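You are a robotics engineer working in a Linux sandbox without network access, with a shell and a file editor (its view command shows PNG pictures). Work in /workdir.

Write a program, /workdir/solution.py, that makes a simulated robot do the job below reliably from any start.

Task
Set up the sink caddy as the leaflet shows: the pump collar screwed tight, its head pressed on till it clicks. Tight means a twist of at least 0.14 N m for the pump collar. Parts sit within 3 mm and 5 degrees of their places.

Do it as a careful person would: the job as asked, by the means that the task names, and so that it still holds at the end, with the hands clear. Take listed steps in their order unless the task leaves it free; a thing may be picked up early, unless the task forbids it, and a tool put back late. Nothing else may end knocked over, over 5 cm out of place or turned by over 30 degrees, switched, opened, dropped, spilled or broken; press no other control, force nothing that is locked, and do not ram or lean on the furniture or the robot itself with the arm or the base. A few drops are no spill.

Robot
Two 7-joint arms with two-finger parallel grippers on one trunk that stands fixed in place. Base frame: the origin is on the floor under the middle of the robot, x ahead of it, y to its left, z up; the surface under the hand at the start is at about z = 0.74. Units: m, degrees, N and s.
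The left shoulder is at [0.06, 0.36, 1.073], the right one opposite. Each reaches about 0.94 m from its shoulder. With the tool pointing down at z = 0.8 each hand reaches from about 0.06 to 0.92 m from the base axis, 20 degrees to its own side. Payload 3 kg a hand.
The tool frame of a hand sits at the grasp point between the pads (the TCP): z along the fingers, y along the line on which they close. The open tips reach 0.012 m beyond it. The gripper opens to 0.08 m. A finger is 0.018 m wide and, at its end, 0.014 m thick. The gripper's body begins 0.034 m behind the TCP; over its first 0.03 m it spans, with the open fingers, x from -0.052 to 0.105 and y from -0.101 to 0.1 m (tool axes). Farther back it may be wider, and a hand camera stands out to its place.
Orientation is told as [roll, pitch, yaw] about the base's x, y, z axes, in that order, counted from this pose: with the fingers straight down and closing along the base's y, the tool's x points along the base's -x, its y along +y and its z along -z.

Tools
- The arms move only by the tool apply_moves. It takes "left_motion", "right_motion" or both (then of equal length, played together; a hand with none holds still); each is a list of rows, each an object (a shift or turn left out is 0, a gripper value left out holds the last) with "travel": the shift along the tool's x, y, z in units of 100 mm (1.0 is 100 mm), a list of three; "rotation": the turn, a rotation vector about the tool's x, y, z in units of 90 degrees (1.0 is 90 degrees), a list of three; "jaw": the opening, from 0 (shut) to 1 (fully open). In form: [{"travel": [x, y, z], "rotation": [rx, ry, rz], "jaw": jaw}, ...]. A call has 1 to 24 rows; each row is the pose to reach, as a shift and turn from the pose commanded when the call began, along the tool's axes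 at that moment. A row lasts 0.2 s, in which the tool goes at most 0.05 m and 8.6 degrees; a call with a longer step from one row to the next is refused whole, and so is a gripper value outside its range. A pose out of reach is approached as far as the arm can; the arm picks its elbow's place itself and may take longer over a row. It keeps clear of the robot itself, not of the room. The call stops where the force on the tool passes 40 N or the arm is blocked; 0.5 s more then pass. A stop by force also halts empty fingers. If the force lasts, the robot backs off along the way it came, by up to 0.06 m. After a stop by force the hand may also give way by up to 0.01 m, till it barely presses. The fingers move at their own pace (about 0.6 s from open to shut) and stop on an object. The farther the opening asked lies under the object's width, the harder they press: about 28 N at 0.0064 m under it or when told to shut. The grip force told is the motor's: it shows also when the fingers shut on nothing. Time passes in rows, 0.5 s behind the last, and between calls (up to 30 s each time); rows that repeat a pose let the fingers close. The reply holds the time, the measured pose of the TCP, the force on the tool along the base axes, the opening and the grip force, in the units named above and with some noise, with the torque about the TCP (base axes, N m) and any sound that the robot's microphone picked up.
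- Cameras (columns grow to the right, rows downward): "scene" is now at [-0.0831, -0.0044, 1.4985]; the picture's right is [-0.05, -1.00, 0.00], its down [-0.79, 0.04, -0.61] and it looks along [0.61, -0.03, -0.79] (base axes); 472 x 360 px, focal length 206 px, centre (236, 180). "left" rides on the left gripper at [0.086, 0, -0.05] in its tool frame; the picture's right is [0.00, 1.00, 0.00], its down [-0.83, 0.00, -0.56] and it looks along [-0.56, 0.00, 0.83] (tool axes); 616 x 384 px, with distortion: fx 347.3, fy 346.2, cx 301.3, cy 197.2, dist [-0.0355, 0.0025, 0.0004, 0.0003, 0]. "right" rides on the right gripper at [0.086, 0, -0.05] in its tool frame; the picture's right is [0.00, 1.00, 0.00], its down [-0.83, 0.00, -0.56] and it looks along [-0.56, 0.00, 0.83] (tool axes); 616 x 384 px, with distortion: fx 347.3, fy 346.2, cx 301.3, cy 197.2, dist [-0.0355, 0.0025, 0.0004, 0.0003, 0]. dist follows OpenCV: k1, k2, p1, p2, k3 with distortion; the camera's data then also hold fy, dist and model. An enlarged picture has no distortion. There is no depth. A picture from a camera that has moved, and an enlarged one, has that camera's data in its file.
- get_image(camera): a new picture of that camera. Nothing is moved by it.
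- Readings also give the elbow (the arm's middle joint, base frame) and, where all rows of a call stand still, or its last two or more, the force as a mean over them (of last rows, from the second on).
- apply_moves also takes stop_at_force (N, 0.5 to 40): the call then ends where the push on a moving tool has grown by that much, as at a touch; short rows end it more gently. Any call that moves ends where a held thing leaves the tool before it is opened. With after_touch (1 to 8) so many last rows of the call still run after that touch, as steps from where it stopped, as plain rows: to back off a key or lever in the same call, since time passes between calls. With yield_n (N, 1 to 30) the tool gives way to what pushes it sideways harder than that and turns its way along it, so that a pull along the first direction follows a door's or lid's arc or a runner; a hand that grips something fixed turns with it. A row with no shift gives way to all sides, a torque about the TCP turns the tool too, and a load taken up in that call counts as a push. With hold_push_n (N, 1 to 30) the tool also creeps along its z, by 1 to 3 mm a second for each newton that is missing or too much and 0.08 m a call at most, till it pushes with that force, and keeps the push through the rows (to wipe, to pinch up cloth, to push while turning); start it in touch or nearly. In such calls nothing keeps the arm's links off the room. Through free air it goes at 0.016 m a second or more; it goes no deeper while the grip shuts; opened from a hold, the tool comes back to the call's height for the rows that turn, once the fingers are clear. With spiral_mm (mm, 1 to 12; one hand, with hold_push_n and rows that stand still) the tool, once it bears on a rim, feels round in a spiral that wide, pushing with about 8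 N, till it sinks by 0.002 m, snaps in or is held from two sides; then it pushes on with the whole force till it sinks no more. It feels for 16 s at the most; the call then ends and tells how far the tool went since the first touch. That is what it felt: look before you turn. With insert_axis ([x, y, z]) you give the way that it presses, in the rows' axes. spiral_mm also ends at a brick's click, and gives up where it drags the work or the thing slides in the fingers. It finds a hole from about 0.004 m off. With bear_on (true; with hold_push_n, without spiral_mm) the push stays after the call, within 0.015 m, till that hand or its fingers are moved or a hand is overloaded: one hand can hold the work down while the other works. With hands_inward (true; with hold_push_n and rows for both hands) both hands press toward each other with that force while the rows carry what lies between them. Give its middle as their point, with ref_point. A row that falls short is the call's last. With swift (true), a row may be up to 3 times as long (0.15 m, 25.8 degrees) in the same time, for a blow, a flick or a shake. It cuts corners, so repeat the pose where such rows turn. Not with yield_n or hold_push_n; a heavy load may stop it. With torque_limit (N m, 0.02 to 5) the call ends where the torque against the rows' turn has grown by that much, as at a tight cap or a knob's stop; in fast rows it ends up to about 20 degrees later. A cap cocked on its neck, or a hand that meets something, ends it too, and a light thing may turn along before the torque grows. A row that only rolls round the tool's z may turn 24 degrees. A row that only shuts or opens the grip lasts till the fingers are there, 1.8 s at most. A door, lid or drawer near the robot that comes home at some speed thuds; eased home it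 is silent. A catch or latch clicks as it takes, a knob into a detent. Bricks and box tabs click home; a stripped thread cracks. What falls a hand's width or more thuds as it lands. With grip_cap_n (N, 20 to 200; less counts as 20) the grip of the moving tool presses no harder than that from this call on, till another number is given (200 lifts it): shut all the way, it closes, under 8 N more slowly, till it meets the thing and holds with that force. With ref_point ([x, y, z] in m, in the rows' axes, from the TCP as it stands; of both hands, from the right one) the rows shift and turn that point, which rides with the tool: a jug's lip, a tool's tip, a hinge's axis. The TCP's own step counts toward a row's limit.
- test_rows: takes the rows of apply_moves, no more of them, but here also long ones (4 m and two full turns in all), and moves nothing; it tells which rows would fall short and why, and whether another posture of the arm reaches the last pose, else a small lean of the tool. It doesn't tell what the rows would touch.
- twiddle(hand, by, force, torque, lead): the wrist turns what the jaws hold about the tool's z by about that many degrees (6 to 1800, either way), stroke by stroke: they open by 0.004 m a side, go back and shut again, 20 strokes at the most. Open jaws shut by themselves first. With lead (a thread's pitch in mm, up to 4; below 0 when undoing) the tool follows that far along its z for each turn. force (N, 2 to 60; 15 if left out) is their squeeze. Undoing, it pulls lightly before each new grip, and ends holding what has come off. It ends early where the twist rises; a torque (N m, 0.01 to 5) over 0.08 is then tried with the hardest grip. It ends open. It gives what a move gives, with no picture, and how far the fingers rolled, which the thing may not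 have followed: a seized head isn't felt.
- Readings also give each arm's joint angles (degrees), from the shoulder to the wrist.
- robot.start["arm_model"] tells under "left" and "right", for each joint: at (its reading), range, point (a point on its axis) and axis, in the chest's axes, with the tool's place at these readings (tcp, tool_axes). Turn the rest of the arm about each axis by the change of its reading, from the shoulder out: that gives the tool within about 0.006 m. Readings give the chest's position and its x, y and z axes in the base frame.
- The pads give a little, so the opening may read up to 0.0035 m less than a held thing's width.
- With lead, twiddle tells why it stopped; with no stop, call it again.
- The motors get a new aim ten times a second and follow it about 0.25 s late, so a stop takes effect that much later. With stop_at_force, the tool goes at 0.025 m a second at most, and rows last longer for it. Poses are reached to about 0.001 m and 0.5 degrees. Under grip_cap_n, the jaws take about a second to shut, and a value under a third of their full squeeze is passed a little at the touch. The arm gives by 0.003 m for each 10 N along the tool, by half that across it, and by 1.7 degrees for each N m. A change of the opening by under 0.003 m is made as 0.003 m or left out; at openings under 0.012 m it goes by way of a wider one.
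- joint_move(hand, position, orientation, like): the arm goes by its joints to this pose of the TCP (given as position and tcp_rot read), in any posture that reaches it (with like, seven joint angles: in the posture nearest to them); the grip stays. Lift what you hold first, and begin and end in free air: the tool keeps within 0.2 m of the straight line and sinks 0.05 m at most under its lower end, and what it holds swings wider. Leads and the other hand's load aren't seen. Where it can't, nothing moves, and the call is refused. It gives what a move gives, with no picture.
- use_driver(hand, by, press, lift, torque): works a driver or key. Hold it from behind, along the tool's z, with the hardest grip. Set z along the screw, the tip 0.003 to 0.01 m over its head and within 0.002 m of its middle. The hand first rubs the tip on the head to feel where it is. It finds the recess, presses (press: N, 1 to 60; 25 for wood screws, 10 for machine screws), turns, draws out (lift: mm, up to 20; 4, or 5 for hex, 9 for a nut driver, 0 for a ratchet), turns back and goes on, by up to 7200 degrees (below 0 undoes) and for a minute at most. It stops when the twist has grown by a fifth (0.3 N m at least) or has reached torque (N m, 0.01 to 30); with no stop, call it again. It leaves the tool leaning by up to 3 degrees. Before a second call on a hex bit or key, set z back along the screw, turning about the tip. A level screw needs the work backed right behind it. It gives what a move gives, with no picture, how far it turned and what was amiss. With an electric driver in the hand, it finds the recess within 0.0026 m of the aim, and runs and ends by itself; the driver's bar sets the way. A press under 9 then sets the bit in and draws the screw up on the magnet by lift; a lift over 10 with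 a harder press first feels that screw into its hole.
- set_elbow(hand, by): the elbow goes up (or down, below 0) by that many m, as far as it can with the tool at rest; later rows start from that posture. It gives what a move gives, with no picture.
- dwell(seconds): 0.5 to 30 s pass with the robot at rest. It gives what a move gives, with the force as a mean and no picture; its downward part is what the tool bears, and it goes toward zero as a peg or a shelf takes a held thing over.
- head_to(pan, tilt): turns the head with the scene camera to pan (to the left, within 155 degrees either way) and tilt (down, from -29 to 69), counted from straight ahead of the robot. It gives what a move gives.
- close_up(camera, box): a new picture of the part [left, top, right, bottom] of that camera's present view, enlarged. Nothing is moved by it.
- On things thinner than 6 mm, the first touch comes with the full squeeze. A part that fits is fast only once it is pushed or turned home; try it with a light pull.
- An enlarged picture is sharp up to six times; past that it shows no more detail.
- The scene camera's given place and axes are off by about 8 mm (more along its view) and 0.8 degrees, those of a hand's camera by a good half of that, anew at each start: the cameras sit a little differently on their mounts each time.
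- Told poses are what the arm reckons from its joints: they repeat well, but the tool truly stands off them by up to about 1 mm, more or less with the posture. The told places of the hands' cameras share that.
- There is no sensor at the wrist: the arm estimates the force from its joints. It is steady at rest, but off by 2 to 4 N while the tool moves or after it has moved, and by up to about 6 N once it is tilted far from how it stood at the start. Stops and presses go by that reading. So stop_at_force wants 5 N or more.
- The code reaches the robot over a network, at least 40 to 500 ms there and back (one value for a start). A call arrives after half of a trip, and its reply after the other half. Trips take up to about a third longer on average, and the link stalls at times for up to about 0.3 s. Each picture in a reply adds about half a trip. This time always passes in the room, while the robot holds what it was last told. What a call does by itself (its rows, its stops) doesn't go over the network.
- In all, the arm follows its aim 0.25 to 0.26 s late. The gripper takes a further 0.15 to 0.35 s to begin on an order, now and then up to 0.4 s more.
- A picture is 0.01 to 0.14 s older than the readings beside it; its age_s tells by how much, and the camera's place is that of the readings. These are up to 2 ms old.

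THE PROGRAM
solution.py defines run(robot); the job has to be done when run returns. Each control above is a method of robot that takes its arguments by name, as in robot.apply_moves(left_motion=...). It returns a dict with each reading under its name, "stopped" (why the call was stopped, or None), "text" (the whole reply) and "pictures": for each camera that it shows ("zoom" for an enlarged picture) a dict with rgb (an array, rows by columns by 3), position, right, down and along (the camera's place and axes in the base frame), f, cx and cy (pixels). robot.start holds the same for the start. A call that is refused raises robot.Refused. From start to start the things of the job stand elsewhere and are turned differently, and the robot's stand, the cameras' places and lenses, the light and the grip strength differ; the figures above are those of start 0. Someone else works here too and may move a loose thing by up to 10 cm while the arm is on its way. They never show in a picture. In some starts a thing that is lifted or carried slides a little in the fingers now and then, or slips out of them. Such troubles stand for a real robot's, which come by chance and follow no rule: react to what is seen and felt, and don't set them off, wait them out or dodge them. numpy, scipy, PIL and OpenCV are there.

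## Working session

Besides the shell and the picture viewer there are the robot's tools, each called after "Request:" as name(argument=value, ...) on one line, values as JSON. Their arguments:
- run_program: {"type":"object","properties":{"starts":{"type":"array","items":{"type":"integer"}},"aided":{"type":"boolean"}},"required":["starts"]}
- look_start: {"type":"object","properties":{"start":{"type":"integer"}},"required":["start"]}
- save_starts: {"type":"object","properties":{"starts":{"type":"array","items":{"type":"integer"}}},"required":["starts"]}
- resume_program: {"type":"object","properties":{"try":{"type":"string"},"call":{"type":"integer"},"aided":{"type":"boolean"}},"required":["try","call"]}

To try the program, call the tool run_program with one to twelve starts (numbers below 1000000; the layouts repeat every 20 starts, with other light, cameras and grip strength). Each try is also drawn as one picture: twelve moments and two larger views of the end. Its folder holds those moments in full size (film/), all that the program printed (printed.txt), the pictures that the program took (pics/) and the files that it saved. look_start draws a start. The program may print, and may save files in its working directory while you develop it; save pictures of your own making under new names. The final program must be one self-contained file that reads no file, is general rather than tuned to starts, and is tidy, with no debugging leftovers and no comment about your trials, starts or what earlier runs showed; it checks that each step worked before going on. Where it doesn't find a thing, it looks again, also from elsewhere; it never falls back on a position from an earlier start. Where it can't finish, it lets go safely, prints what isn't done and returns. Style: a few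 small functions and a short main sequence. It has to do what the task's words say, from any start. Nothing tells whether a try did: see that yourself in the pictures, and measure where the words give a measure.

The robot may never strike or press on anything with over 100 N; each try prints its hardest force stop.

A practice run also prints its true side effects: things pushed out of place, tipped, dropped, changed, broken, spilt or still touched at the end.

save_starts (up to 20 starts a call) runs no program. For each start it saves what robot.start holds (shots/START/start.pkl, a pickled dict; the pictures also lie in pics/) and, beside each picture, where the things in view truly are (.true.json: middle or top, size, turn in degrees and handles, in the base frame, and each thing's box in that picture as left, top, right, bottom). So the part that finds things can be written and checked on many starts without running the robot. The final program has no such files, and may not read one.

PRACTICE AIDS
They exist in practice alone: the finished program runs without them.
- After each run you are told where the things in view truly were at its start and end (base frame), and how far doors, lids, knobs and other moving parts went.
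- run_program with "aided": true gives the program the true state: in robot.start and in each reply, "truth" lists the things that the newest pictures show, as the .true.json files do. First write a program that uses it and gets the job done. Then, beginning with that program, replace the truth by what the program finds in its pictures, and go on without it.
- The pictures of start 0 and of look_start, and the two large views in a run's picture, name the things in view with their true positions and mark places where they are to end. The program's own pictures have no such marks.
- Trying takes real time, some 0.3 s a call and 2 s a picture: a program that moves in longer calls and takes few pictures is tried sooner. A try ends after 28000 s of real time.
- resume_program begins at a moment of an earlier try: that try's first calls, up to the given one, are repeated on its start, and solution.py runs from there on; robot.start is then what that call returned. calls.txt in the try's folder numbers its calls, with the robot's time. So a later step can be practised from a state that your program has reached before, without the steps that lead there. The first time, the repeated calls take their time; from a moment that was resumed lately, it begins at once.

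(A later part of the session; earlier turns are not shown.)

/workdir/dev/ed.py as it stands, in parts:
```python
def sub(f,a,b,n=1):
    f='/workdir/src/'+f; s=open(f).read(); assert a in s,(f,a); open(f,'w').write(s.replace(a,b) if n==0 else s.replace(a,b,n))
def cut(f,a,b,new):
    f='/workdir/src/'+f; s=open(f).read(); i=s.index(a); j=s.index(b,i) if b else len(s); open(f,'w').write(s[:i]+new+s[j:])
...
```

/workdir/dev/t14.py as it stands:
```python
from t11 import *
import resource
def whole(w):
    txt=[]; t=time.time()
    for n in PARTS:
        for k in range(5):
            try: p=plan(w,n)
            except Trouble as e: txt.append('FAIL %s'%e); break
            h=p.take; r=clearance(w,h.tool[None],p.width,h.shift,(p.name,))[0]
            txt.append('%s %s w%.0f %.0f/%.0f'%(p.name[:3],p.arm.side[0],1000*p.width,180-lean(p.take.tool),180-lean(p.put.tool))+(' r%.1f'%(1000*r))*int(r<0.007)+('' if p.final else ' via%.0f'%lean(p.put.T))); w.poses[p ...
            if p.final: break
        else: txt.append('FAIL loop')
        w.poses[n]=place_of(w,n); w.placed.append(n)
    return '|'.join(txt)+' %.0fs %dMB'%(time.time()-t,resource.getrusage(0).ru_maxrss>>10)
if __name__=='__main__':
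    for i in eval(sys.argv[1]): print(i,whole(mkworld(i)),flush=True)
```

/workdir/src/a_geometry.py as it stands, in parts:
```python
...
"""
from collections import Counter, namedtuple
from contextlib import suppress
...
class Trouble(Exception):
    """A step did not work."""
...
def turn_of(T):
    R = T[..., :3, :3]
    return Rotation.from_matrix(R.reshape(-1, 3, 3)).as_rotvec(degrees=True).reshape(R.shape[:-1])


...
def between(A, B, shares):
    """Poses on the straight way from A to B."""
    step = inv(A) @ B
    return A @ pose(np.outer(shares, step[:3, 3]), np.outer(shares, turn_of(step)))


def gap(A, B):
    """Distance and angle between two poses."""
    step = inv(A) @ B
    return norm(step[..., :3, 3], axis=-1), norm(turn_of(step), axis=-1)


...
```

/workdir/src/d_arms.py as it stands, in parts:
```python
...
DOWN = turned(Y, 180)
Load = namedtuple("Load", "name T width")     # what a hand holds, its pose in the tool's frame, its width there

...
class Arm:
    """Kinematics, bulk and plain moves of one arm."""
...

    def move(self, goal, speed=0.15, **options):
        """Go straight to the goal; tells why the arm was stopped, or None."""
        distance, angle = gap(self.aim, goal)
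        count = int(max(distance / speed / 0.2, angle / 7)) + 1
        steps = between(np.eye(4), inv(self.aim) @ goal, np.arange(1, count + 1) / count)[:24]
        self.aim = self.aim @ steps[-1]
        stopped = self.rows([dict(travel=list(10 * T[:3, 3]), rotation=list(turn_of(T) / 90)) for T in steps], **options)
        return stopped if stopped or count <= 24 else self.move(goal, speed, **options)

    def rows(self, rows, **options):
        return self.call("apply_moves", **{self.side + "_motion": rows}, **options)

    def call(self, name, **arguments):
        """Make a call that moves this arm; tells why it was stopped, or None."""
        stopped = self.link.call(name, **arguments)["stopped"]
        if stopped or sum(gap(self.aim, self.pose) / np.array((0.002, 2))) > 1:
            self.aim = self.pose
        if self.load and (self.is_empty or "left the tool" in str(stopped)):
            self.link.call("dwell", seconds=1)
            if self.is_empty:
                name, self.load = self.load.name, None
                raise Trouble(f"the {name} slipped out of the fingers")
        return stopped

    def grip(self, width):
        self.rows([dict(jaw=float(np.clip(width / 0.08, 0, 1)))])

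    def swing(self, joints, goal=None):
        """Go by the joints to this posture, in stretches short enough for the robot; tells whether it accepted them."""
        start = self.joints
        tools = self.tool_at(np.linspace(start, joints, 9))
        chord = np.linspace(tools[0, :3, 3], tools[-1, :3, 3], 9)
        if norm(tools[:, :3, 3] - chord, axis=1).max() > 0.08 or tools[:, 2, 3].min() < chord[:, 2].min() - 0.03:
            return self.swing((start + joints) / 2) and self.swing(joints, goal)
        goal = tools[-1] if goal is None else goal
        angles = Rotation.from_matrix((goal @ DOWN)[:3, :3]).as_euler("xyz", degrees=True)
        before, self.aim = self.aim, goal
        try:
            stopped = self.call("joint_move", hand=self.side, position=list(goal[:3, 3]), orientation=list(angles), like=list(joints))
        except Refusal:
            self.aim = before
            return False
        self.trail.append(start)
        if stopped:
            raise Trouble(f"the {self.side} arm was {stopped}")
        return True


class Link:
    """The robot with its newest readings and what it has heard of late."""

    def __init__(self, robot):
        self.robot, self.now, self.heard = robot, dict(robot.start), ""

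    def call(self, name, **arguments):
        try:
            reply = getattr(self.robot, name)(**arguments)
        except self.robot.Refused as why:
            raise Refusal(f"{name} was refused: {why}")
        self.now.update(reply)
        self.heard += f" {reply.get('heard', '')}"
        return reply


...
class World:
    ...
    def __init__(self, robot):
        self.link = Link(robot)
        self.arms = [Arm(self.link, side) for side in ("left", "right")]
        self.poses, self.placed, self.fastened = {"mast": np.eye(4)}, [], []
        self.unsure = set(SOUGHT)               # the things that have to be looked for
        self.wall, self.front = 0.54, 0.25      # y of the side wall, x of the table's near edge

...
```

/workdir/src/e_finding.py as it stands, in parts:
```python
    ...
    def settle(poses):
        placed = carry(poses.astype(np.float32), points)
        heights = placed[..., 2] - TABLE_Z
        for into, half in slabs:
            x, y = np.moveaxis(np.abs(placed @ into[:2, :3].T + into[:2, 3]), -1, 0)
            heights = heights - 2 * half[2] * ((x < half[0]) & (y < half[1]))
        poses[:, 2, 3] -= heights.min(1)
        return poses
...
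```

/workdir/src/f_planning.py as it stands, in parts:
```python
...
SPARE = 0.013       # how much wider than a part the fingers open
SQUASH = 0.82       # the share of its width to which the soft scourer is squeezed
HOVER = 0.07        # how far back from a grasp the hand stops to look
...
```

```bash
cd /workdir; cat src/h*.py src/z*.py; cat dev/hooks.py; cat dev/ed.py
```

```text
# ------------------------------------------------------------------ taking and putting

def go_above(world, arm, joints, tool):
    if not world.follow(arm, arm.solve(tool, joints)[0][0], tool):
        raise NoWay(f"no way for the {arm.side} arm")


def spot(world, arm, name):
    """Measure the part from the hand that hovers over it."""
    pictures = look(world, arm, points_of(name, world.poses[name]))
    T, score = fit(SHAPES[name], world.poses[name], pictures[-1:], world.solids(name), 0.003, (0.003, 0.003, 0.0005, 2, 2, 4), free=())
    other, other_score = find(world, name, pictures, [T]) if 0.3 <= score < 0.5 and name not in world.placed else (T, 0)
    if score < 0.3 or other_score > score + 0.1 and not is_same(name, T, other):
        raise Trouble(f"the {name} is not where it was")
    return T


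def reach_in(arm, tool, name):
    """Go along the fingers to the tool pose, gently at the end."""
    if arm.move(tool @ pose(-0.05 * Z), 0.08) or arm.move(tool, stop_at_force=8):
        arm.move(tool @ pose(-HOVER * Z), 0.08)
        raise Trouble(f"the hand met something on its way to the {name}")


def draw_back(arm, width):
    """Open the fingers from a part this wide and take them clear of it."""
    arm.grip(width + SPARE)
    arm.move(arm.aim @ pose(-HOVER * Z), 0.08)


def take(world, job):
    """Look at the part from close by, grip it and lift it."""
    arm, name, hold = job.arm, job.name, job.take
    arm.grip(job.width + SPARE)
    go_above(world, arm, hold.joints, hold.tool @ pose(-HOVER * Z))
    world.poses[name] = spot(world, arm, name)
    reach_in(arm, world.poses[name] @ inv(hold.T) @ hold.tool, name)
    held_width = job.width * (SQUASH if name == "scourer" else 1)
    arm.grip(held_width * (name == "scourer"))
    if arm.is_empty or abs(arm.width - held_width) > 0.005:
        draw_back(arm, max(job.width, arm.width))
        raise Trouble(f"the fingers did not get the {name}")
    arm.load = Load(name, inv(arm.pose) @ world.poses.pop(name), job.width)
    if arm.move(pose(hold.shift) @ arm.aim, 0.08):
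        raise Trouble(f"the {name} did not come along")
    weigh_up(world, arm, look(world, arm, held_points(arm)))


def held_points(arm):
    return points_of(arm.load.name, arm.pose @ arm.load.T)


def held_shape(arm):
    """The model of what the hand holds; the scourer is as thin as the fingers squeeze it."""
    name, held, width = arm.load
    return sponge(*np.where(np.abs(held[1, :2]) > 0.7, round(arm.width / width - 0.01, 2), 1)) if name == "scourer" else SHAPES[name]


def slid(arm, pictures):
    """The likeliest poses of what the hand holds, if it has slid or turned between the pads."""
    x, z, angle = grid_points((-0.024, 0.025, 0.002), (-0.012, 0.04, 0.002), np.arange(-48, 49, 3)).reshape(-1, 3).T
    shape, poses = held_shape(arm), arm.pose @ pose(np.outer(x, X) + np.outer(z, Z), np.outer(angle, Y)) @ arm.load.T
    poses = poses[np.argsort(-in_batches(4000, lambda some: likeness(shape, some, pictures, 0.002, 48), poses))[:300]]
    poses = poses[np.argsort(-likeness(shape, poses, pictures, 0.001))]
    return poses[distinct(shape, poses, 2)]


def weigh_up(world, arm, pictures, hosts=()):
    """Measure, in the same pictures, how the part sits in the hand and where the things stand that are to take it."""
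    def fitted(T):
        guesses = [Guess(SHAPES[host], world.poses[host], pictures, (0.0015, 0.0015, 0.001) + (0.1 if host == "caddy" else 1,) * 2 + (0.5,))
                   for host in hosts]
        return adjust(guesses + [Guess(held_shape(arm), T, pictures, (0.004, 0.0005, 0.004, 2, 8, 2), arm.pose)], world.solids(*hosts), 0.004)

    for picture in pictures:
        picture.drift.spread = np.array(FIXED) if picture.mount is arm.mount else 1.5 * np.array(DRIFT)
    *bases, part = fitted(arm.pose @ arm.load.T)
    for T in slid(arm, pictures) if part.score < CERTAIN else ():
        other = fitted(T)
        if other[-1].score > max(part.score + 0.07, LIKELY):
            *bases, part = other
    if part.score > 0.3:
        arm.load = arm.load._replace(T=inv(arm.pose) @ part.T)
    for host, base in zip(hosts, bases):
        if base.score < 0.35:
            raise Trouble(f"the {host} is not where it was")
        world.note(host, base.T)


def tool_for(arm, goal):
    """The tool pose that brings what the hand holds to the goal with the least turning."""
    return nearest(arm.load.name, arm.pose @ arm.load.T, goal) @ inv(arm.load.T)


def lower(arm, tool):
    """Go down to the tool pose and a little past it, till something bears; tells how far above it the hand stopped."""
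    top = arm.aim[2, 3] - tool[2, 3]
    for height, speed in ((max(top - 0.007, 0.006), 0.008), (0.006, 0.02), (-0.004, 0.008)):
        if height < arm.aim[2, 3] - tool[2, 3] - 0.001 and arm.move(pose(height * Z) @ tool, speed, stop_at_force=6):
            break
    return arm.pose[2, 3] - tool[2, 3]


def let_go(world, arm):
    (name, held, width), arm.load = arm.load, None
    world.poses[name] = arm.pose @ held
    draw_back(arm, width)


def set_down(world, job):
    """Put the part on the table, from where it can be taken in another way."""
    arm, name = job.arm, job.name
    go_above(world, arm, job.put.joints, pose(0.045 * Z) @ job.put.tool)
    weigh_up(world, arm, look(world, arm, held_points(arm)))
    tool = tool_for(arm, job.put.T)
    if not has_room(world, arm, tool):
        tool = pose(Z * (TABLE_Z - held_points(arm)[:, 2].min())) @ arm.aim
    lower(arm, tool)
    let_go(world, arm)
    world.poses[name] = settler(world, name)(world.poses[name][None])[0]
    make_sure(world, name)


def has_room(world, arm, tool):
    """Whether the arm can bring its hand to this pose near the present one, and open it there."""
    joints, reached = arm.solve(tool, arm.joints)
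    return reached[0] and world.room_for_arm(arm, joints)[0] > 0.005 and clearance(world, tool[None], arm.load.width, 0 * Z, (), 0)[0] > 0


def hosts_of(name):
    return list(dict.fromkeys(["caddy", PARTS[name].host]))


def line_up(world, arm, height, views):
    """Measure from so many sides, bring the part to this height over its place and tell the tool's pose at the place."""
    name = arm.load.name
    skin = SHAPES[name].skin()[:, :3]
    foot = skin[skin[:, 2] < SHAPES[name].low[2] + 0.012][:60]
    ends = [carry(pose(np.outer((height - 0.008, height), Z)) @ place_of(world, name), end).reshape(-1, 3)
            for end in ([foot[foot[:, 0] < 0], foot[foot[:, 0] > 0]] if name == "rail" else [foot])]
    whole = held_points(arm)
    clusters = ends if name == "rail" else [np.vstack([whole, *ends])]
    pictures = look(world, arm, *clusters)
    pictures += side_views(world, world.other(arm), name, np.vstack([whole[:25], *ends]), clusters, views, [eye_of(arm)])
    weigh_up(world, arm, pictures, hosts_of(name))
    tool = tool_for(arm, place_of(world, name))
    if not has_room(world, arm, tool):
        raise Trouble(f"the {name} sits badly in the hand")
    goal = pose(height * Z) @ tool
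    if gap(arm.pose, goal)[0] > 0.005 and arm.move(goal, stop_at_force=10):
        raise Trouble(f"the {name} met something over its place")
    if not arm.swing(arm.solve(goal, arm.joints)[0][0], goal):
        arm.move(goal, stop_at_force=10)
    return tool


def seat(world, arm, tool):
    """Lower the part into its place, feeling for it if it fits snugly; tells whether it is seen to be in."""
    name, down = arm.load.name, list(-arm.pose[2, :3])
    if lower(arm, tool) > 0.003 and name in ("bottle", "head", "grid", "cup"):
        arm.rows([{}] * 2, hold_push_n=10, spiral_mm=3, insert_axis=down)
    elif name == "head":
        arm.rows([{}] * 6, hold_push_n=12, insert_axis=down)
    weigh_up(world, arm, [picture for camera in world.arms for picture in look(world, camera, held_points(arm))], hosts_of(name))
    return is_home(world, name, arm.pose @ arm.load.T, 1.5)


def check(world, arm, name, leeway=1.0, fastened=False):
    """Measure the part that the hand has just left against what it sits on; tells whether it is at its place."""
    points = points_of(name, world.poses[name])
    pictures = look(world, arm, points) + side_views(world, world.other(arm), name, points, [points], 2, [eye_of(arm)])
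    return seen_home(world, name, pictures, leeway, fastened)


def seen_home(world, name, pictures, leeway, fastened=True):
    """Whether the pictures show the part at its place."""
    hosts = hosts_of(name)
    fits = [adjust([Guess(SHAPES[name], T, pictures, (0.003,) * 3 + (4,) * 3)] + [Guess(SHAPES[host], world.poses[host], pictures) for host in hosts],
                   world.solids(name, *hosts), 0.004)[0] for T in (world.poses[name], place_of(world, name, fastened))]
    part = max(fits, key=lambda guess: guess.score)
    world.poses[name] = part.T
    return part.score > 0.35 and is_home(world, name, part.T, leeway, fastened)


def insert(world, job):
    """Put the part into its place and let go of it."""
    arm, name, height = job.arm, job.name, PARTS[job.name].depth / 1000 + 0.004
    world.link.heard = ""
    go_above(world, arm, job.put.joints, pose((height + 0.04) * Z) @ job.put.tool)
    line_up(world, arm, height, 1)
    for _ in range(4):
        tool = line_up(world, arm, height, 2)
        if seat(world, arm, tool):
            break
        arm.move(pose((tool[2, 3] + height - arm.aim[2, 3]) * Z) @ arm.aim, 0.03)
    else:
        raise Trouble(f"the {name} would not go in")
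    let_go(world, arm)
    if not check(world, arm, name, 2.5 if name in FASTENINGS else 1):
        raise Trouble(f"the {name} does not sit right")
    world.placed.append(name)


# ------------------------------------------------------------------ fastening the pump

def hover_over(world, name, height, opening, turns=ROUND[::2]):
    """Bring a hand over the part, fingers down; tells the arm and its tool pose at this height on the part's axis."""
    park(world, *world.arms)
    tools = every(frame(carry(world.poses[name], height * Z)[0], -Z, world.poses[name][:3, 0]), turns)
    arm = min(world.arms, key=lambda arm: world.postures(arm, tools)[1].min())
    arm.grip(opening)
    tool = tools[world.go(arm, tools @ pose(-HOVER * Z), margin=0.015)]
    tool[:3, 3] = carry(spot(world, arm, name), height * Z)[0]
    return arm, tool


def screw(world):
    """Turn the collar down on the bottle till the twist is well over the one asked for."""
    arm, tool = hover_over(world, "collar", 0.011, 0.033 + SPARE)
    reach_in(arm, tool, "collar")
    tight = any("rose to the torque" in str(arm.call("twiddle", hand=arm.side, by=720, force=20, torque=0.2, lead=3)) for _ in range(3))
    world.poses["collar"] = pose((arm.pose[2, 3] - tool[2, 3]) * Z) @ world.poses["collar"]
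    draw_back(arm, 0.033)
    if not (check(world, arm, "collar", 1.3, fastened=True) and tight):
        raise Trouble("the collar is not tight")


def aim_spout(world):
    """Turn the head on its stem if the spout does not point to the front."""
    for _ in range(3):
        angle = turn_of(place_of(world, "head") @ inv(world.poses["head"]))[2]
        if abs(angle) > 2.2:
            arm, tool = hover_over(world, "head", 0.014, 0.025 + SPARE, OBLONG)
            reach_in(arm, tool, "head")
            arm.grip(0)
            arm.move(tool @ turned(Z, -angle))
            draw_back(arm, 0.025)
            world.poses["head"] = world.poses["head"] @ turned(Z, angle)
            check(world, arm, "head")


def press(world):
    """Push the head down with the shut fingers, harder each time, till it clicks."""
    aim_spout(world)
    arm, tool = hover_over(world, "head", 0.034, 0)
    reach_in(arm, pose(0.004 * Z) @ tool, "head")
    for force, speed in ((28, 0.006), (39, 0.008), (39, 0.02)):
        if "snap" not in world.link.heard:
            arm.move(pose(-0.024 * Z) @ tool, speed, stop_at_force=force)
            arm.move(pose(0.004 * Z) @ tool, 0.03)
    arm.move(tool @ pose(-HOVER * Z), 0.08)
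    if not (check(world, arm, "head", 1.3, fastened=True) and "snap" in world.link.heard):
        raise Trouble("the head is not pressed on")


FASTENINGS = {"collar": screw, "head": press}


# ------------------------------------------------------------------ the job

def unfinished(world):
    return [name for name in PARTS if name not in world.placed or name in FASTENINGS and name not in world.fastened]


def get_bearings(world):
    """Learn where things are; while a hand is full, only how the part sits in it and where the caddy stands."""
    for arm in world.arms:
        if arm.load:
            weigh_up(world, arm, look(world, arm, held_points(arm)))
            make_sure(world, "caddy")
            return park(world, *world.arms)
    take_stock(world)
    for name in ("caddy", unfinished(world)[0]):
        if name in world.unsure:
            raise Trouble(f"the {name} was not found")


def advance(world, name, setbacks):
    """Make the next move toward having this part in its place, and fast."""
    if name in world.placed:
        FASTENINGS[name](world)
        world.fastened.append(name)
    else:
        job = plan(world, name, direct=setbacks % 3 < 2 or name == "rail")
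        world.unsure.add(job.name)
        if not job.arm.load:
            take(world, job)
        (insert if job.final else set_down)(world, job)
        world.unsure.discard(job.name)
    park(world, *sorted(world.arms, key=lambda arm: -arm.pose[2, 3]))


def review(world):
    """Look the finished caddy over; the parts that stand loose in it have to be put in again if they have shifted."""
    for name in ("scourer", "brush", "rail"):
        arm, points = looker(world, world.poses[name][1, 3] + 0.05), points_of(name, world.poses[name])
        if not any(seen_home(world, name, side_views(world, arm, name, points, [points], 2, slant=45), 1.4) for _ in range(2)):
            world.placed.remove(name)
            world.unsure.add(name)
    park(world, *world.arms)


def back_off(world):
    """Take the hands, with what they hold, clear of everything."""
    for arm in world.arms:
        for _ in range(5):
            with suppress(Trouble):
                if world.room_for(arm, arm.joints)[0] < 0.02:
                    arm.move(pose(0.02 * (Z if arm.load else -arm.aim[:3, 2])) @ arm.aim, 0.06, stop_at_force=20)


def give_up(world):
    """Put down what a hand holds, on a free spot or else right below, and take the hands away."""
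    for arm in world.arms:
        with suppress(Trouble):
            if arm.load:
                set_down(world, plan(world, arm.load.name, away_from=[world.poses["caddy"][:3, 3]]))
        with suppress(Trouble):
            if arm.load:
                lower(arm, pose(Z * (TABLE_Z - held_points(arm)[:, 2].min())) @ arm.aim)
                let_go(world, arm)
    back_off(world)
    with suppress(Trouble):
        park(world, *world.arms)
    print("not done:", ", ".join(unfinished(world)))


def run(robot):
    world, setbacks, informed = World(robot), Counter(), False
    for _ in range(60):
        if not unfinished(world) or max(setbacks.values(), default=0) > 4:
            break
        name = unfinished(world)[0]
        try:
            if not informed:
                get_bearings(world)
            advance(world, name, setbacks[name])
            if not unfinished(world):
                review(world)
            informed = not world.unsure
        except Trouble as trouble:
            print(trouble)
            setbacks[name], informed = setbacks[name] + 1, False
            back_off(world)
    if unfinished(world):
        give_up(world)


# ---- dev hooks
import pickle as _pk, time as _tm, traceback as _tb, os as _os
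_log = open("log.txt", "w"); _W = [None]; _n = [0]; _pics = []; _calls = [0]; _truth = {}
def note(*a):
    t = _W[0].link.now.get("t", 0) if _W[0] else 0
    print("%6.1f #%d" % (t, _calls[0]), *[np.round(x, 4).tolist() if isinstance(x, (np.ndarray, float, np.floating)) else x for x in a], file=_log, flush=True)
_World_init = World.__init__
def _wi(self, robot):
    _World_init(self, robot); _W[0] = self
World.__init__ = _wi
_call = Link.call
def _c(self, name, **a):
    _calls[0] += 1
    if not _truth: _truth.update({t["name"]: t for t in self.now.get("truth", [])})
    try: r = _call(self, name, **a)
    except Trouble as e: _calls[0] -= 1; note("REFUSED", name, np.array(a.get("position", 0.)), np.round(a.get("like", 0))); raise
    if name not in ("get_image", "close_up", "dwell"):
        side = a.get("hand") or ("left" if "left_motion" in a else "right")
        opts = {k: v for k, v in a.items() if k not in ("left_motion", "right_motion", "position", "orientation", "like", "hand", "insert_axis")}
        extra = {k: v for k, v in r.items() if not k.startswith(("left", "right", "chest", "head", "stop")) and k not in ("text", "pictures", "t", "truth", "stopped") or "went since" in k}
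        rows = a.get(side + "_motion", [])
        note("   ", name[:5], side[0], len(rows), "jaw" if rows and "jaw" in rows[-1] else "", opts or "", "p", np.array(r[side + "_position"]), "F", np.round(r[side + "_force"], 1), "w", r[side + "_gripper_width"], r[side + "_finger_force"], (r["stopped"] or "").split(":", 1)[-1].split(";")[0][:60], extra or "")
    for t in r.get("truth", []): _truth.setdefault(t["name"], t)
    return r
Link.call = _c
_move = Arm.move
def _mv(self, goal, *a, **k):
    r = _move(self, goal, *a, **k)
    if not r and gap(self.pose, goal)[0] > 0.0012: note("         off", np.round(1000 * (self.pose[:3, 3] - goal[:3, 3]), 1), np.round(turn_of(self.pose @ inv(goal)), 1))
    return r
Arm.move = _mv
_Pinit = Picture.__init__
def _pi(self, data, tool, mount, drift, *a):
    _Pinit(self, data, tool, mount, drift, *a); self.rgb = data["rgb"]; self.no = len(_pics)
    w = _W[0]
    if (tool == np.eye(4)).all(): self.no = -1; return
    _pics.append(dict({k: v for k, v in data.items() if k != "rgb"}, rgb=cv2.imencode(".jpg", data["rgb"], [1, 95])[1], cam=[x.side for x in w.arms if x.mount is mount][0], call=_calls[0],
                      tools=[(x.pose, x.width, x.load and tuple(x.load)) for x in w.arms], joints=[x.joints for x in w.arms], poses=dict(w.poses), done=list(w.placed), drift=id(drift)))
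Picture.__init__ = _pi
_adjust = adjust
def adjust(guesses, others=(), *a, **k):
    T0 = [g.T for g in guesses]; _adjust(guesses, others, *a, **k); ims = {}
    for g, T in zip(guesses, T0):
        name = ([n for n in SHAPES if SHAPES[n] is g.shape] + ["tips" if g.shape is TIPS else "scourer"])[0]; m = pose(g.shape.middle); T1 = g.T
        note("  fit", name, "%d-%d" % (g.pictures[0].no, g.pictures[-1].no), "%.2f" % g.score, "d", np.round(1000 * ((T1 @ m)[:3, 3] - (T @ m)[:3, 3]), 1), np.round(turn_of(T1 @ inv(T)), 1), "at", (T1 @ m)[:3, 3], "lean %.1f" % lean(T1))
        if len(g.pictures) < 10 and name != "tips" and _n[0]:
            for P in g.pictures:
                im = ims.setdefault(P.no, [P.rgb[:, :, ::-1].copy(), ""]); im[1] += " %s %.2f" % (name, g.score); pts = carry(T1, g.shape.outline(carry(inv(T1), P.camera[:3, 3])[0])[0])
                pts = pts[~P.hidden(pts, list(others) + [(h.shape, h.T) for h in guesses if h is not g])] if len(pts) else pts
                for u in P.pixels(pts): cv2.circle(im[0], tuple(int(round(x * 8)) for x in u), 6, (0, 255, 0) if g is guesses[-1] else (255, 255, 0), -1, cv2.LINE_AA, 3)
    for no, (im, txt) in ims.items():
        cv2.putText(im, txt, (4, 376), 0, 0.55, (0, 255, 255), 1); cv2.imwrite("o%03d.jpg" % no, im, [1, 85])
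    return guesses
_first = first_look
def first_look(world):
    r = _first(world); note("first", [np.round(a.mount.offset * [1000, 1000, 1000, 1, 1, 1], 2).tolist() for a in world.arms], world.wall, world.front); return r
_stock = take_stock
def take_stock(world):
    note("STOCK", sorted(world.unsure)); _stock(world); note("STOCK done")
_sure = make_sure
def make_sure(world, name, *a):
    _n[0] = 1; note("SURE", name); _sure(world, name, *a)
_home = is_home
def is_home(world, name, T, leeway=1.0, fastened=False):
    r = _home(world, name, T, leeway, fastened); g = nearest(name, T, place_of(world, name, fastened)); m = pose(SHAPES[name].middle); d = inv(g @ m) @ T @ m
    note("home" if leeway == 1.5 else "HOME", name, r, np.round(1000 * d[:3, 3], 1), np.round(turn_of(d), 1)); return r
_lower = lower
def lower(arm, tool):
    r = _lower(arm, tool); note("short", arm.load.name, round(1000 * r, 1)); return r
_find = find
def find(world, name, *a, **k):
    T, s = _find(world, name, *a, **k); note("  find", name, "%.2f" % s, carry(T, SHAPES[name].middle)[0], "lean %.0f" % lean(T)); return T, s
_plan = plan
def plan(world, name, *a, **k):
    t = _tm.process_time(); p = _plan(world, name, *a, **k)
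    note("PLAN", p.name, p.arm.side, "w %.0f tilt %.0f/%.0f" % (p.width * 1000, 180 - lean(p.take.tool), 180 - lean(p.put.tool)), "final" if p.final else p.put.T[:2, 3], "%.0fs" % (_tm.process_time() - t)); return p
_Tinit = Trouble.__init__
def _ti(self, *a): Exception.__init__(self, *a); isinstance(self, Refusal) or note("noway" if isinstance(self, NoWay) else "TROUBLE", *a)
Trouble.__init__ = _ti
_run = run
def run(robot):
    try: _run(robot)
    except Exception: _log.write(_tb.format_exc()); print(_tb.format_exc().splitlines()[-1])
    w = _W[0]; note("END", w.placed, w.fastened, "cpu %.0f" % _tm.process_time(), "MB", __import__("resource").getrusage(0).ru_maxrss // 1024)
    _pk.dump(dict(pics=_pics, mounts={a.side: (a.mount.offset, a.mount.table_colour, a.mount.base) for a in w.arms}, poses=w.poses, wall=w.wall, front=w.front, done=w.placed, truth=_truth, start={k: v for k, v in robot.start.items() if k != "pictures"}), open("data.pkl", "wb"))
def sub(f,a,b,n=1):
    f='/workdir/src/'+f; s=open(f).read(); assert a in s,(f,a); open(f,'w').write(s.replace(a,b) if n==0 else s.replace(a,b,n))
def cut(f,a,b,new):
    f='/workdir/src/'+f; s=open(f).read(); i=s.index(a); j=s.index(b,i) if b else len(s); open(f,'w').write(s[:i]+new+s[j:])
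A,B,C,D,E,F,G,H,Zm='a_geometry.py b_models.py c_vision.py d_arms.py e_finding.py f_planning.py g_looking.py h_actions.py z_main.py'.split()
```

```bash
cd /workdir; cat dev/lg.sh; for s in 1 7 9 8; do echo == $s; grep -E "PLAN|TROUBLE|HOME|END|STOCK" runs/022_start$s/log.txt | cut -c1-150 | head -60; done
```

```text
#!/bin/sh
grep -E "PLAN|short|HOME|home|TROUBLE|noway|heard|twidd|END|STOCK \[|Error|limit at" /workdir/runs/$1/log.txt | cut -c1-${2:-150} | sed -e 's/, /,/g' -e "s/{'by.*} p/p/"
== 1
   0.0 #0 STOCK ['board', 'bottle', 'brush', 'caddy', 'collar', 'cup', 'grid', 'head', 'leaflet', 'rail', 'scourer']
 239.8 #132 STOCK done
 239.8 #132 PLAN bottle left w 50 tilt 16/0 final 2s
 307.3 #189 HOME bottle True [-0.3, -0.5, 0.6] [-0.3, 0.4, 1.2]
 319.5 #193 PLAN collar right w 33 tilt 15/0 [0.531, -0.4453] 13s
 375.4 #222 PLAN collar right w 33 tilt 44/45 final 14s
 461.9 #276 HOME collar True [-0.6, -0.7, 0.7] [0.3, 1.7, 0.0]
 558.4 #304 HOME collar True [-0.3, 0.1, 0.6] [1.2, -0.4, -0.0]
 571.2 #308 PLAN head right w 25 tilt 0/0 final 6s
 597.2 #323 TROUBLE the head slipped out of the fingers
 597.2 #323 STOCK ['head']
 679.7 #360 TROUBLE the head was not found
 692.1 #362 STOCK done
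 692.1 #362 TROUBLE the head was not found
 692.1 #362 STOCK ['head']
 773.0 #406 TROUBLE the head was not found
 784.0 #407 STOCK done
 784.0 #407 TROUBLE the head was not found
 784.0 #407 STOCK ['head']
 850.6 #442 TROUBLE the head was not found
 863.9 #444 STOCK done
 863.9 #444 TROUBLE the head was not found
 863.9 #444 STOCK ['head']
 933.1 #479 TROUBLE the head was not found
 947.0 #481 STOCK done
 947.0 #481 TROUBLE the head was not found
 947.0 #481 END ['bottle', 'collar'] ['collar'] cpu 313 MB 306
== 7
   0.0 #0 STOCK ['board', 'bottle', 'brush', 'caddy', 'collar', 'cup', 'grid', 'head', 'leaflet', 'rail', 'scourer']
 276.8 #128 STOCK done
 276.8 #128 PLAN bottle left w 50 tilt 0/0 final 2s
 364.8 #181 HOME bottle True [0.4, 0.2, 0.3] [0.1, 0.1, -1.0]
 376.6 #184 PLAN collar left w 18 tilt 0/0 [0.431, -0.3053] 13s
 470.0 #227 PLAN collar right w 33 tilt 45/45 final 16s
 613.2 #302 HOME collar True [0.8, -0.3, -0.4] [-0.4, -1.0, 0.0]
 723.4 #330 HOME collar True [0.3, -1.1, -0.5] [-0.4, -0.4, 0.0]
 735.4 #333 PLAN head right w 25 tilt 0/0 final 6s
 796.9 #367 TROUBLE joint_move was refused: it found no way there; nothing moved
 850.2 #402 HOME head True [0.3, 0.6, 0.1] [-4.5, 0.7, -2.9]
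 900.1 #430 HOME head True [1.0, 0.8, -0.2] [-3.9, 0.1, 0.2]
 952.8 #458 HOME head True [-0.0, -0.6, 0.1] [0.2, -0.1, -0.3]
 968.4 #463 PLAN grid right w 3 tilt 9/0 final 0s
1014.1 #492 TROUBLE joint_move was refused: it found no way there; nothing moved
1014.1 #493 TROUBLE joint_move was refused: it found no way there; nothing moved
1014.1 #494 TROUBLE joint_move was refused: it found no way there; nothing moved
1014.1 #495 TROUBLE joint_move was refused: it found no way there; nothing moved
1021.1 #500 TROUBLE joint_move was refused: it found no way there; nothing moved
1025.1 #502 TROUBLE joint_move was refused: it found no way there; nothing moved
1026.9 #504 TROUBLE joint_move was refused: it found no way there; nothing moved
1028.5 #506 TROUBLE joint_move was refused: it found no way there; nothing moved
1055.2 #526 TROUBLE joint_move was refused: it found no way there; nothing moved
1058.8 #528 TROUBLE joint_move was refused: it found no way there; nothing moved
1060.6 #530 TROUBLE joint_move was refused: it found no way there; nothing moved
1060.6 #531 TROUBLE joint_move was refused: it found no way there; nothing moved
1064.5 #536 TROUBLE joint_move was refused: it found no way there; nothing moved
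1068.4 #538 TROUBLE joint_move was refused: it found no way there; nothing moved
1070.2 #540 TROUBLE joint_move was refused: it found no way there; nothing moved
1070.2 #541 TROUBLE joint_move was refused: it found no way there; nothing moved
1074.3 #545 HOME grid True [0.4, 0.5, 0.2] [-0.5, -0.1, 0.1]
1090.7 #549 PLAN scourer right w 30 tilt 0/0 [0.431, -0.35] 1s
1114.1 #561 TROUBLE the scourer slipped out of the fingers
1114.1 #561 STOCK ['scourer']
1203.9 #598 STOCK done
1203.9 #598 TROUBLE no way to take the scourer
1203.9 #598 STOCK []
1262.0 #623 STOCK done
1262.0 #623 TROUBLE no way to take the scourer
1262.0 #623 STOCK []
1324.8 #648 STOCK done
1324.8 #648 TROUBLE no way to take the scourer
1324.8 #648 STOCK []
1384.0 #673 STOCK done
1384.0 #673 TROUBLE no way to take the scourer
1384.0 #673 END ['bottle', 'collar', 'head', 'grid'] ['collar', 'head'] cpu 294 MB 304
== 9
   0.0 #0 STOCK ['board', 'bottle', 'brush', 'caddy', 'collar', 'cup', 'grid', 'head', 'leaflet', 'rail', 'scourer']
 248.0 #130 STOCK done
 248.0 #130 PLAN bottle left w 50 tilt 0/0 final 1s
 327.7 #186 HOME bottle True [-0.1, 0.6, -0.1] [-0.0, 0.2, 0.5]
 339.2 #189 PLAN collar left w 33 tilt 15/90 final 11s
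 441.6 #251 HOME collar True [-0.2, 0.3, -0.1] [0.3, 0.1, 0.0]
 555.8 #282 HOME collar True [-0.9, 0.1, -0.2] [-0.3, -0.1, 0.0]
 567.3 #285 PLAN head left w 25 tilt 0/0 final 7s
 656.0 #346 HOME head True [0.0, 0.3, -1.3] [-0.2, 0.2, 0.0]
 709.8 #375 HOME head True [-0.2, 0.2, 0.1] [0.8, -0.1, -0.6]
 723.5 #379 PLAN grid left w 3 tilt 9/15 [0.581, -0.31] 1s
 785.6 #418 PLAN grid right w 3 tilt 0/0 final 0s
 876.4 #482 HOME grid True [-0.2, 0.4, 0.1] [-0.4, 0.1, 0.1]
 891.0 #486 PLAN scourer left w 30 tilt 15/15 [0.581, -0.31] 1s
 906.3 #496 TROUBLE the scourer did not come along
 928.8 #510 PLAN scourer left w 30 tilt 15/13 [0.581, -0.31] 1s
 974.7 #534 PLAN scourer right w 68 tilt 0/0 final 1s
 989.9 #544 TROUBLE the scourer slipped out of the fingers
 989.9 #544 STOCK ['scourer']
1060.2 #577 STOCK done
1060.2 #577 PLAN scourer right w 30 tilt 0/0 [0.581, -0.31] 1s
1110.4 #606 PLAN scourer right w 68 tilt 0/0 [0.581, -0.31] 1s
1157.2 #637 PLAN scourer right w 68 tilt 0/0 [0.581, -0.31] 1s
1171.4 #647 TROUBLE the scourer did not come along
1193.3 #662 PLAN scourer right w 68 tilt 0/1 [0.581, -0.31] 1s
1220.2 #680 PLAN scourer right w 68 tilt 0/0 final 1s
1236.0 #690 TROUBLE the scourer did not come along
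1259.2 #705 PLAN scourer right w 68 tilt 0/1 final 0s
1287.1 #726 TROUBLE the left arm was stopped (right hand): the held thing left the tool; the commanded pose is now the measured one
1290.2 #728 PLAN scourer right w 68 tilt 1/1 [0.581, -0.31] 1s
1321.7 #748 END ['bottle', 'collar', 'head', 'grid'] ['collar', 'head'] cpu 263 MB 324
== 8
   0.0 #0 STOCK ['board', 'bottle', 'brush', 'caddy', 'collar', 'cup', 'grid', 'head', 'leaflet', 'rail', 'scourer']
 227.8 #125 STOCK done
 227.8 #125 PLAN bottle right w 50 tilt 0/0 final 2s
 288.6 #182 HOME bottle True [-0.3, -0.1, 0.5] [-0.1, -0.1, 0.0]
 298.7 #185 PLAN collar left w 33 tilt 43/45 final 12s
 378.6 #240 HOME collar True [0.1, -0.1, -0.4] [-0.1, 0.3, -0.0]
 475.1 #266 HOME collar True [0.2, -1.1, -0.4] [-0.0, 0.1, -0.0]
 484.8 #269 PLAN head right w 25 tilt 0/0 final 8s
 596.4 #334 HOME head True [-3.1, -0.4, -3.3] [-4.0, 0.7, -1.4]
 637.3 #358 TROUBLE joint_move was refused: it found no way there; nothing moved
 645.4 #367 HOME head True [-2.2, -0.4, -0.2] [0.7, -1.1, -1.6]
 656.5 #371 PLAN grid right w 3 tilt 18/15 [0.381, -0.31] 1s
 706.7 #408 PLAN grid left w 3 tilt 0/0 final 0s
 777.5 #467 HOME grid True [-0.6, -0.8, 0.0] [-0.3, -0.0, 0.3]
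 791.5 #470 PLAN scourer right w 30 tilt 0/0 [0.401, -0.41] 0s
 809.7 #481 TROUBLE the scourer slipped out of the fingers
 809.7 #481 STOCK ['scourer']
 878.6 #517 STOCK done
 878.6 #517 PLAN scourer right w 30 tilt 15/15 [0.401, -0.41] 1s
 895.7 #528 TROUBLE the scourer did not come along
 912.5 #541 PLAN scourer right w 30 tilt 16/16 [0.401, -0.41] 1s
 944.5 #561 PLAN scourer right w 68 tilt 15/15 [0.401, -0.41] 1s
 958.8 #571 TROUBLE the scourer slipped out of the fingers
 958.8 #571 STOCK ['scourer']
1016.6 #604 STOCK done
1016.6 #604 PLAN scourer right w 68 tilt 15/15 final 1s
1089.2 #666 HOME scourer True [-0.7, -0.3, 0.3] [0.1, 0.2, 0.6]
1101.4 #670 PLAN cup right w 54 tilt 30/30 [0.401, -0.41] 4s
1152.6 #704 PLAN cup right w 54 tilt 0/0 final 3s
1238.4 #771 HOME cup True [0.2, 0.8, -0.3] [-0.3, -0.1, 0.0]
1252.4 #775 PLAN brush left w 30 tilt 30/30 final 2s
1335.8 #832 HOME brush True [-0.4, -0.0, 0.1] [0.1, -0.2, -0.0]
1349.4 #836 PLAN rail right w 8 tilt 0/0 final 1s
1423.0 #892 HOME rail False [2.2, -0.7, -1.6] [1.0, 0.3, 0.6]
1423.0 #892 TROUBLE the rail does not sit right
1423.0 #892 STOCK ['rail']
1534.3 #944 TROUBLE the rail was not found
1555.9 #945 STOCK done
1555.9 #945 TROUBLE the rail was not found
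1555.9 #945 STOCK ['rail']
1656.7 #995 TROUBLE the rail was not found
1678.7 #996 STOCK done
1678.7 #996 TROUBLE the rail was not found
1678.7 #996 STOCK ['rail']
1780.5 #1046 TROUBLE the rail was not found
1802.0 #1047 STOCK done
1802.0 #1047 TROUBLE the rail was not found
1802.0 #1047 STOCK ['rail']
1906.2 #1099 TROUBLE the rail was not found
1923.5 #1100 STOCK done
1923.5 #1100 TROUBLE the rail was not found
1923.5 #1100 END ['bottle', 'collar', 'head', 'grid', 'scourer', 'cup', 'brush'] ['collar', 'head'] cpu 585 MB 304
```

View /workdir/start0/pics/000_scene.png

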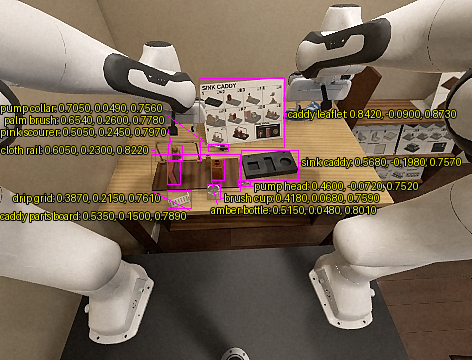

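```bash
cd /workdir; cp -r src bak/src5; cd dev; cat > p1.py <<'EOF'
from ed import *
sub(F,'SQUASH = 0.82 ','SQUASH = 0.6  ')
sub(D,'''Load = namedtuple(''','''SLIP = "left the tool"
Load = namedtuple(''')
cut(D,'    def move(self, goal, speed=0.15, **options):','    def rows(self','''    def move(self, goal, speed=0.15, **options):
        """Go straight to the goal; tells why the arm was stopped, or None."""
        for _ in range(12):
            distance, angle = gap(self.aim, goal)
            count = int(max(distance / speed / 0.2, angle / 7)) + 1
            steps = between(np.eye(4), inv(self.aim) @ goal, np.arange(1, count + 1) / count)[:24]
            self.aim = self.aim @ steps[-1]
            stopped = self.rows([dict(travel=list(10 * T[:3, 3]), rotation=list(turn_of(T) / 90)) for T in steps], **options)
            if SLIP not in stopped if stopped else count <= 24:
                break
        return stopped

''')
cut(D,'''        if self.load and (self.is_empty or''','    def grip(','''        for arm in self.link.arms:
            arm.check_load(stopped)
        return stopped

    def check_load(self, stopped):
        """Make sure that the hand still holds its part; the grip's readings take a moment to settle."""
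        if self.load and (self.is_empty or SLIP in str(stopped)):
            self.link.call("dwell", seconds=1)
            if self.is_empty:
                name, self.load = self.load.name, None
                raise Trouble(f"the {name} slipped out of the fingers")

''')
sub(D,'''        if stopped:
            raise Trouble(f"the {self.side} arm was {stopped}")
        return True''','''        if stopped and SLIP not in stopped:
            raise Trouble(f"the {self.side} arm was {stopped}")
        return not stopped''')
sub(D,'tells whether it accepted them.','tells whether it got there.')
sub(D,'''dict(robot.start), ""
''','''dict(robot.start), ""
        self.arms = [Arm(self, side) for side in ("left", "right")]
''')
sub(D,'''self.arms = [Arm(self.link, side) for side in ("left", "right")]''','self.arms = self.link.arms')
sub(D,'"""The robot with its newest readings and','"""The robot with its arms, its newest readings and')
sub(D,'''        angles = Rotation.from_matrix((goal @ DOWN)[:3, :3]).as_euler("xyz", degrees=True)
''','''        with warnings.catch_warnings():
            warnings.simplefilter("ignore")     # at a pitch of 90 degrees any of the equal sets of angles will do
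            angles = Rotation.from_matrix((goal @ DOWN)[:3, :3]).as_euler("xyz", degrees=True)
''')
sub(A,'from collections import','import warnings\nfrom collections import')
sub(H,'''    held_width = job.width * (SQUASH if name == "scourer" else 1)
    arm.grip(held_width * (name == "scourer"))
    if arm.is_empty or abs(arm.width - held_width) > 0.005:
''','''    soft = name == "scourer"
    arm.grip(job.width * SQUASH * soft)
    world.link.call("dwell", seconds=1)
    if arm.is_empty or not soft and abs(arm.width - job.width) > 0.005:
''')
EOF
python3 p1.py; cat t34.py; cat lib.py | head -80
```

```text
from t14 import *
def synth(seed):
    g=np.random.default_rng(seed); w=mkworld(int(g.integers(20))); B=w.poses['board'][:3,3]; names=['bottle','collar','head','grid','cup','brush']
    for n in names: del w.poses[n]
    for n in names:
        rest=SOUGHT[n][1][0] if g.random()<0.8 or n in('cup','grid','head') else SOUGHT[n][1][-1]
        while True:
            T=settler(w,n)((pose(B+np.r_[g.uniform(-0.15,0.19),g.uniform(-0.28,0.26),0],(0,0,g.uniform(0,360)))@pose(turn=rest)@pose(-SHAPES[n].middle))[None])[0]
            p=carry(T,SHAPES[n].surface(0.004)); m=carry(T,SHAPES[n].middle)[0]
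            if w.distance(p+0.006*Z,(),0.01).min()>0.004 and w.distance(p,('board',),0.01,floor=False).min()>0.008 and m[2]<0.81 and (p[:,2].min()<0.741 or w.distance(np.r_[m[:2],0.75][None],(),0.01,floor=False)[0]<0): break
        w.poses[n]=T
    return w
if __name__=='__main__':
    for s in eval(sys.argv[1]):
        r=whole(synth(s)); print(s,[x for x in r.split('|') if 'FAIL' in x or ' r' in x[6:]],r.count('|')+1,r.split()[-2],flush=True)
import sys,glob,os,pickle,time
for _f in sorted(glob.glob('/workdir/src/[a-y]_*.py')): exec(compile(open(_f).read(),_f,'exec'))
from util import loaddata, save, truth
from mont import mont
np.set_printoptions(precision=4,suppress=True,linewidth=160)
def rundir(i): return sorted(glob.glob(f'/workdir/runs/009_start{i}')+glob.glob(f'/workdir/runs/010_start{i}'))[0]
CAMERA = frame((0.0863, 0, -0.051), (-0.5616, 0, 0.8274), (-0.8274, 0, -0.5616))
def dataset(d):
    d=rundir(d) if isinstance(d,int) else d; D=loaddata(d if d.startswith('/') else '/workdir/runs/'+d); arms={k:Mount(MOUNT,CAMERA) for k in('left','right')}; out=[]
    for p in D['pics']:
        if p['cam']=='scene': continue
        tool=p['tool'] if 'tool' in p else out[-1].tool
        sc=[(FINGER,tool@pose(Y*0.04)),(FINGER,tool@turned(Z,180)@pose(Y*0.04))]
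        P=Picture(p,tool,arms[p['cam']],out[-1].drift if out and p['tag']!='wide' else Slack(DRIFT),sc); P.tag=p['tag']; P.cam=p['cam']; P.rgb=p['rgb']; out.append(P)
    return out,D['truth'],arms
def tpose(t,z=None):
    c=list(t['centre']); c[2]=t['foot_top_z'][0] if z is None else z
    return pose(c,(0,0,t['yaw']))
def draw(P,items,scale=1,others=()):
    im=cv2.resize(P.rgb,None,fx=scale,fy=scale,interpolation=cv2.INTER_CUBIC)
    for shape,T in items:
        pts,_=shape.outline(carry(inv(T),P.camera[:3,3])[0]); pts=carry(T,pts)
        pts=pts[~P.hidden(pts,others)]
        for u in (P.pixels(pts)+0.5)*scale-0.5: cv2.circle(im,tuple(int(round(x*8)) for x in u),6,(0,255,0),-1,cv2.LINE_AA,3)
    return im[:,:,::-1]
def plane(P,T,x0,x1,y0,y1,res,grid=10):
    """picture resampled on the xy plane of T, mm units, y up"""
    xs,ys=np.meshgrid(np.arange(x0,x1,res),np.arange(y1,y0,-res))
    im=sample(P.rgb,P.pixels(carry(T,np.stack([xs,ys,0*xs],-1).reshape(-1,3)/1000).reshape(xs.shape+(3,)))).copy()
    o=im.copy()
    for x in np.arange(np.ceil(x0/grid)*grid,x1,grid):
        u=int(round((x-x0)/res)); cv2.line(o,(u,0),(u,9999),(0,255,255),1); cv2.putText(im,'%g'%x,(u+1,10),0,0.35,(0,255,0),1); cv2.putText(o,'%g'%x,(u+1,10),0,0.35,(0,255,0),1)
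    for y in np.arange(np.ceil(y0/grid)*grid,y1,grid):
        v=int(round((y1-y)/res)); cv2.line(o,(0,v),(9999,v),(0,255,255),1); cv2.putText(im,'%g'%y,(1,v-1),0,0.35,(0,255,0),1); cv2.putText(o,'%g'%y,(1,v-1),0,0.35,(0,255,0),1)
    return cv2.addWeighted(im,0.7,o,0.3,0)[:,:,::-1]
LONG=dict(caddy='sink caddy',rail='cloth rail',grid='drip grid',scourer='pink scourer',cup='brush cup',brush='palm brush',bottle='amber bottle',collar='pump collar',head='pump head',board='caddy parts board',leaflet='caddy leaflet')
def calibrated(d):
    Ps,tr,arms=dataset(d); S=[P for P in Ps if P.tag=='sink caddy']
    T,s=fit(SHAPES['caddy'],tpose(tr['sink caddy']),S,reach=0.012,give=LEVEL,free=list(arms.values())+[P.drift for P in S])
    return Ps,tr,T
def pics(Ps,n): return [P for P in Ps if P.tag==LONG[n]]
def facing(P,c,axis):
    """plane through c that holds axis (as x) and faces the camera"""
    v=P.camera[:3,3]-c; axis=unit(np.array(axis,float)); n=unit(v-axis*(v@axis)); return frame(c,n,np.cross(n,axis))
def cached(i):
    f=f'/workdir/dev/cache/cal{i}.pkl'
    Ps,tr,arms=dataset(i)
    if not os.path.exists(f):
        Ps,tr,T=calibrated(i); os.makedirs('/workdir/dev/cache',exist_ok=True)
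        pickle.dump(([P.mount.offset for P in Ps],T),open(f,'wb')); Ps,tr,arms=dataset(i)
    off,T=pickle.load(open(f,'rb'))
    for P,o in zip(Ps,off): P.mount.add(o-P.mount.offset)
    return Ps,tr,T
def set_table(Ps):
    for P in Ps[:2]: note_table_colour(P)
def old_set_table(Ps):
    for P in Ps:
        if P.tag=='wide' and not hasattr(P.mount,'table_colour'):
            P.mount.table_colour=np.zeros(3,np.float32)
            g=np.stack(np.meshgrid(np.arange(0.42,0.8,0.01),np.arange(-0.6,0.5,0.01),[0.74]),-1).reshape(-1,3); g=g[~P.hidden(g)]
            c=sample(P.colours(1),P.pixels(g)[None])[0]
            w=np.abs(c[:,:2]-(0.19,0.36)).max(1)<0.12; c=c[w]; c=c[c[:,2]>np.median(c[:,2])-0.1]
            P.mount.table_colour=np.median(c,0)-np.float32((0,0,0.04))
SYM=dict(bottle=turned(Z,np.arange(0,360,90.)),grid=turned(Z,np.array([0,180.])),rail=turned(Z,np.array([0,180.])),scourer=np.array([np.eye(4),pose((0,0,0.09),(180,0,0))]))
def err(n,A,B):
    m=pose(SHAPES[n].middle)
    if n in('cup','brush','collar'): return gap(A@m,B@m)[0]*1000,np.degrees(np.arccos(np.clip(A[:3,2]@B[:3,2],-1,1)))
    d,a=gap(A@SYM.get(n,np.eye(4)[None])@m,B@m); return d[a.argmin()]*1000,a.min()
def plan_view(w,extra=(),f='m.png',res=0.001,ret=False):
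    im=np.full((int(0.8/res),int(1.1/res),3),255,np.uint8); items=[(n,carry(T,SHAPES[n].surface(0.003))) for n,T in w.poses.items() if n in SOUGHT]
    pts=np.vstack([p for n,p in items]); pts=pts[pts[:,2].argsort()]
    col=cv2.applyColorMap(np.clip((pts[:,2]-0.74)/0.16*255,0,255).astype(np.uint8),cv2.COLORMAP_JET)[:,0]
    for p,c in zip(pts,col): cv2.circle(im,(int((0.65-p[1])/res),int((1.0-p[0])/res)),2,c.tolist(),-1)
    for P in extra:
        for p in P: cv2.circle(im,(int((0.65-p[1])/res),int((1.0-p[0])/res)),1,(0,0,0),-1)
    cv2.line(im,(int((0.65-w.wall)/res),0),(int((0.65-w.wall)/res),9999),(0,0,0))
    if ret: return im
    cv2.imwrite(f,im)
def rundata(d):
    """pictures of an online run with the poses believed at the time"""
```

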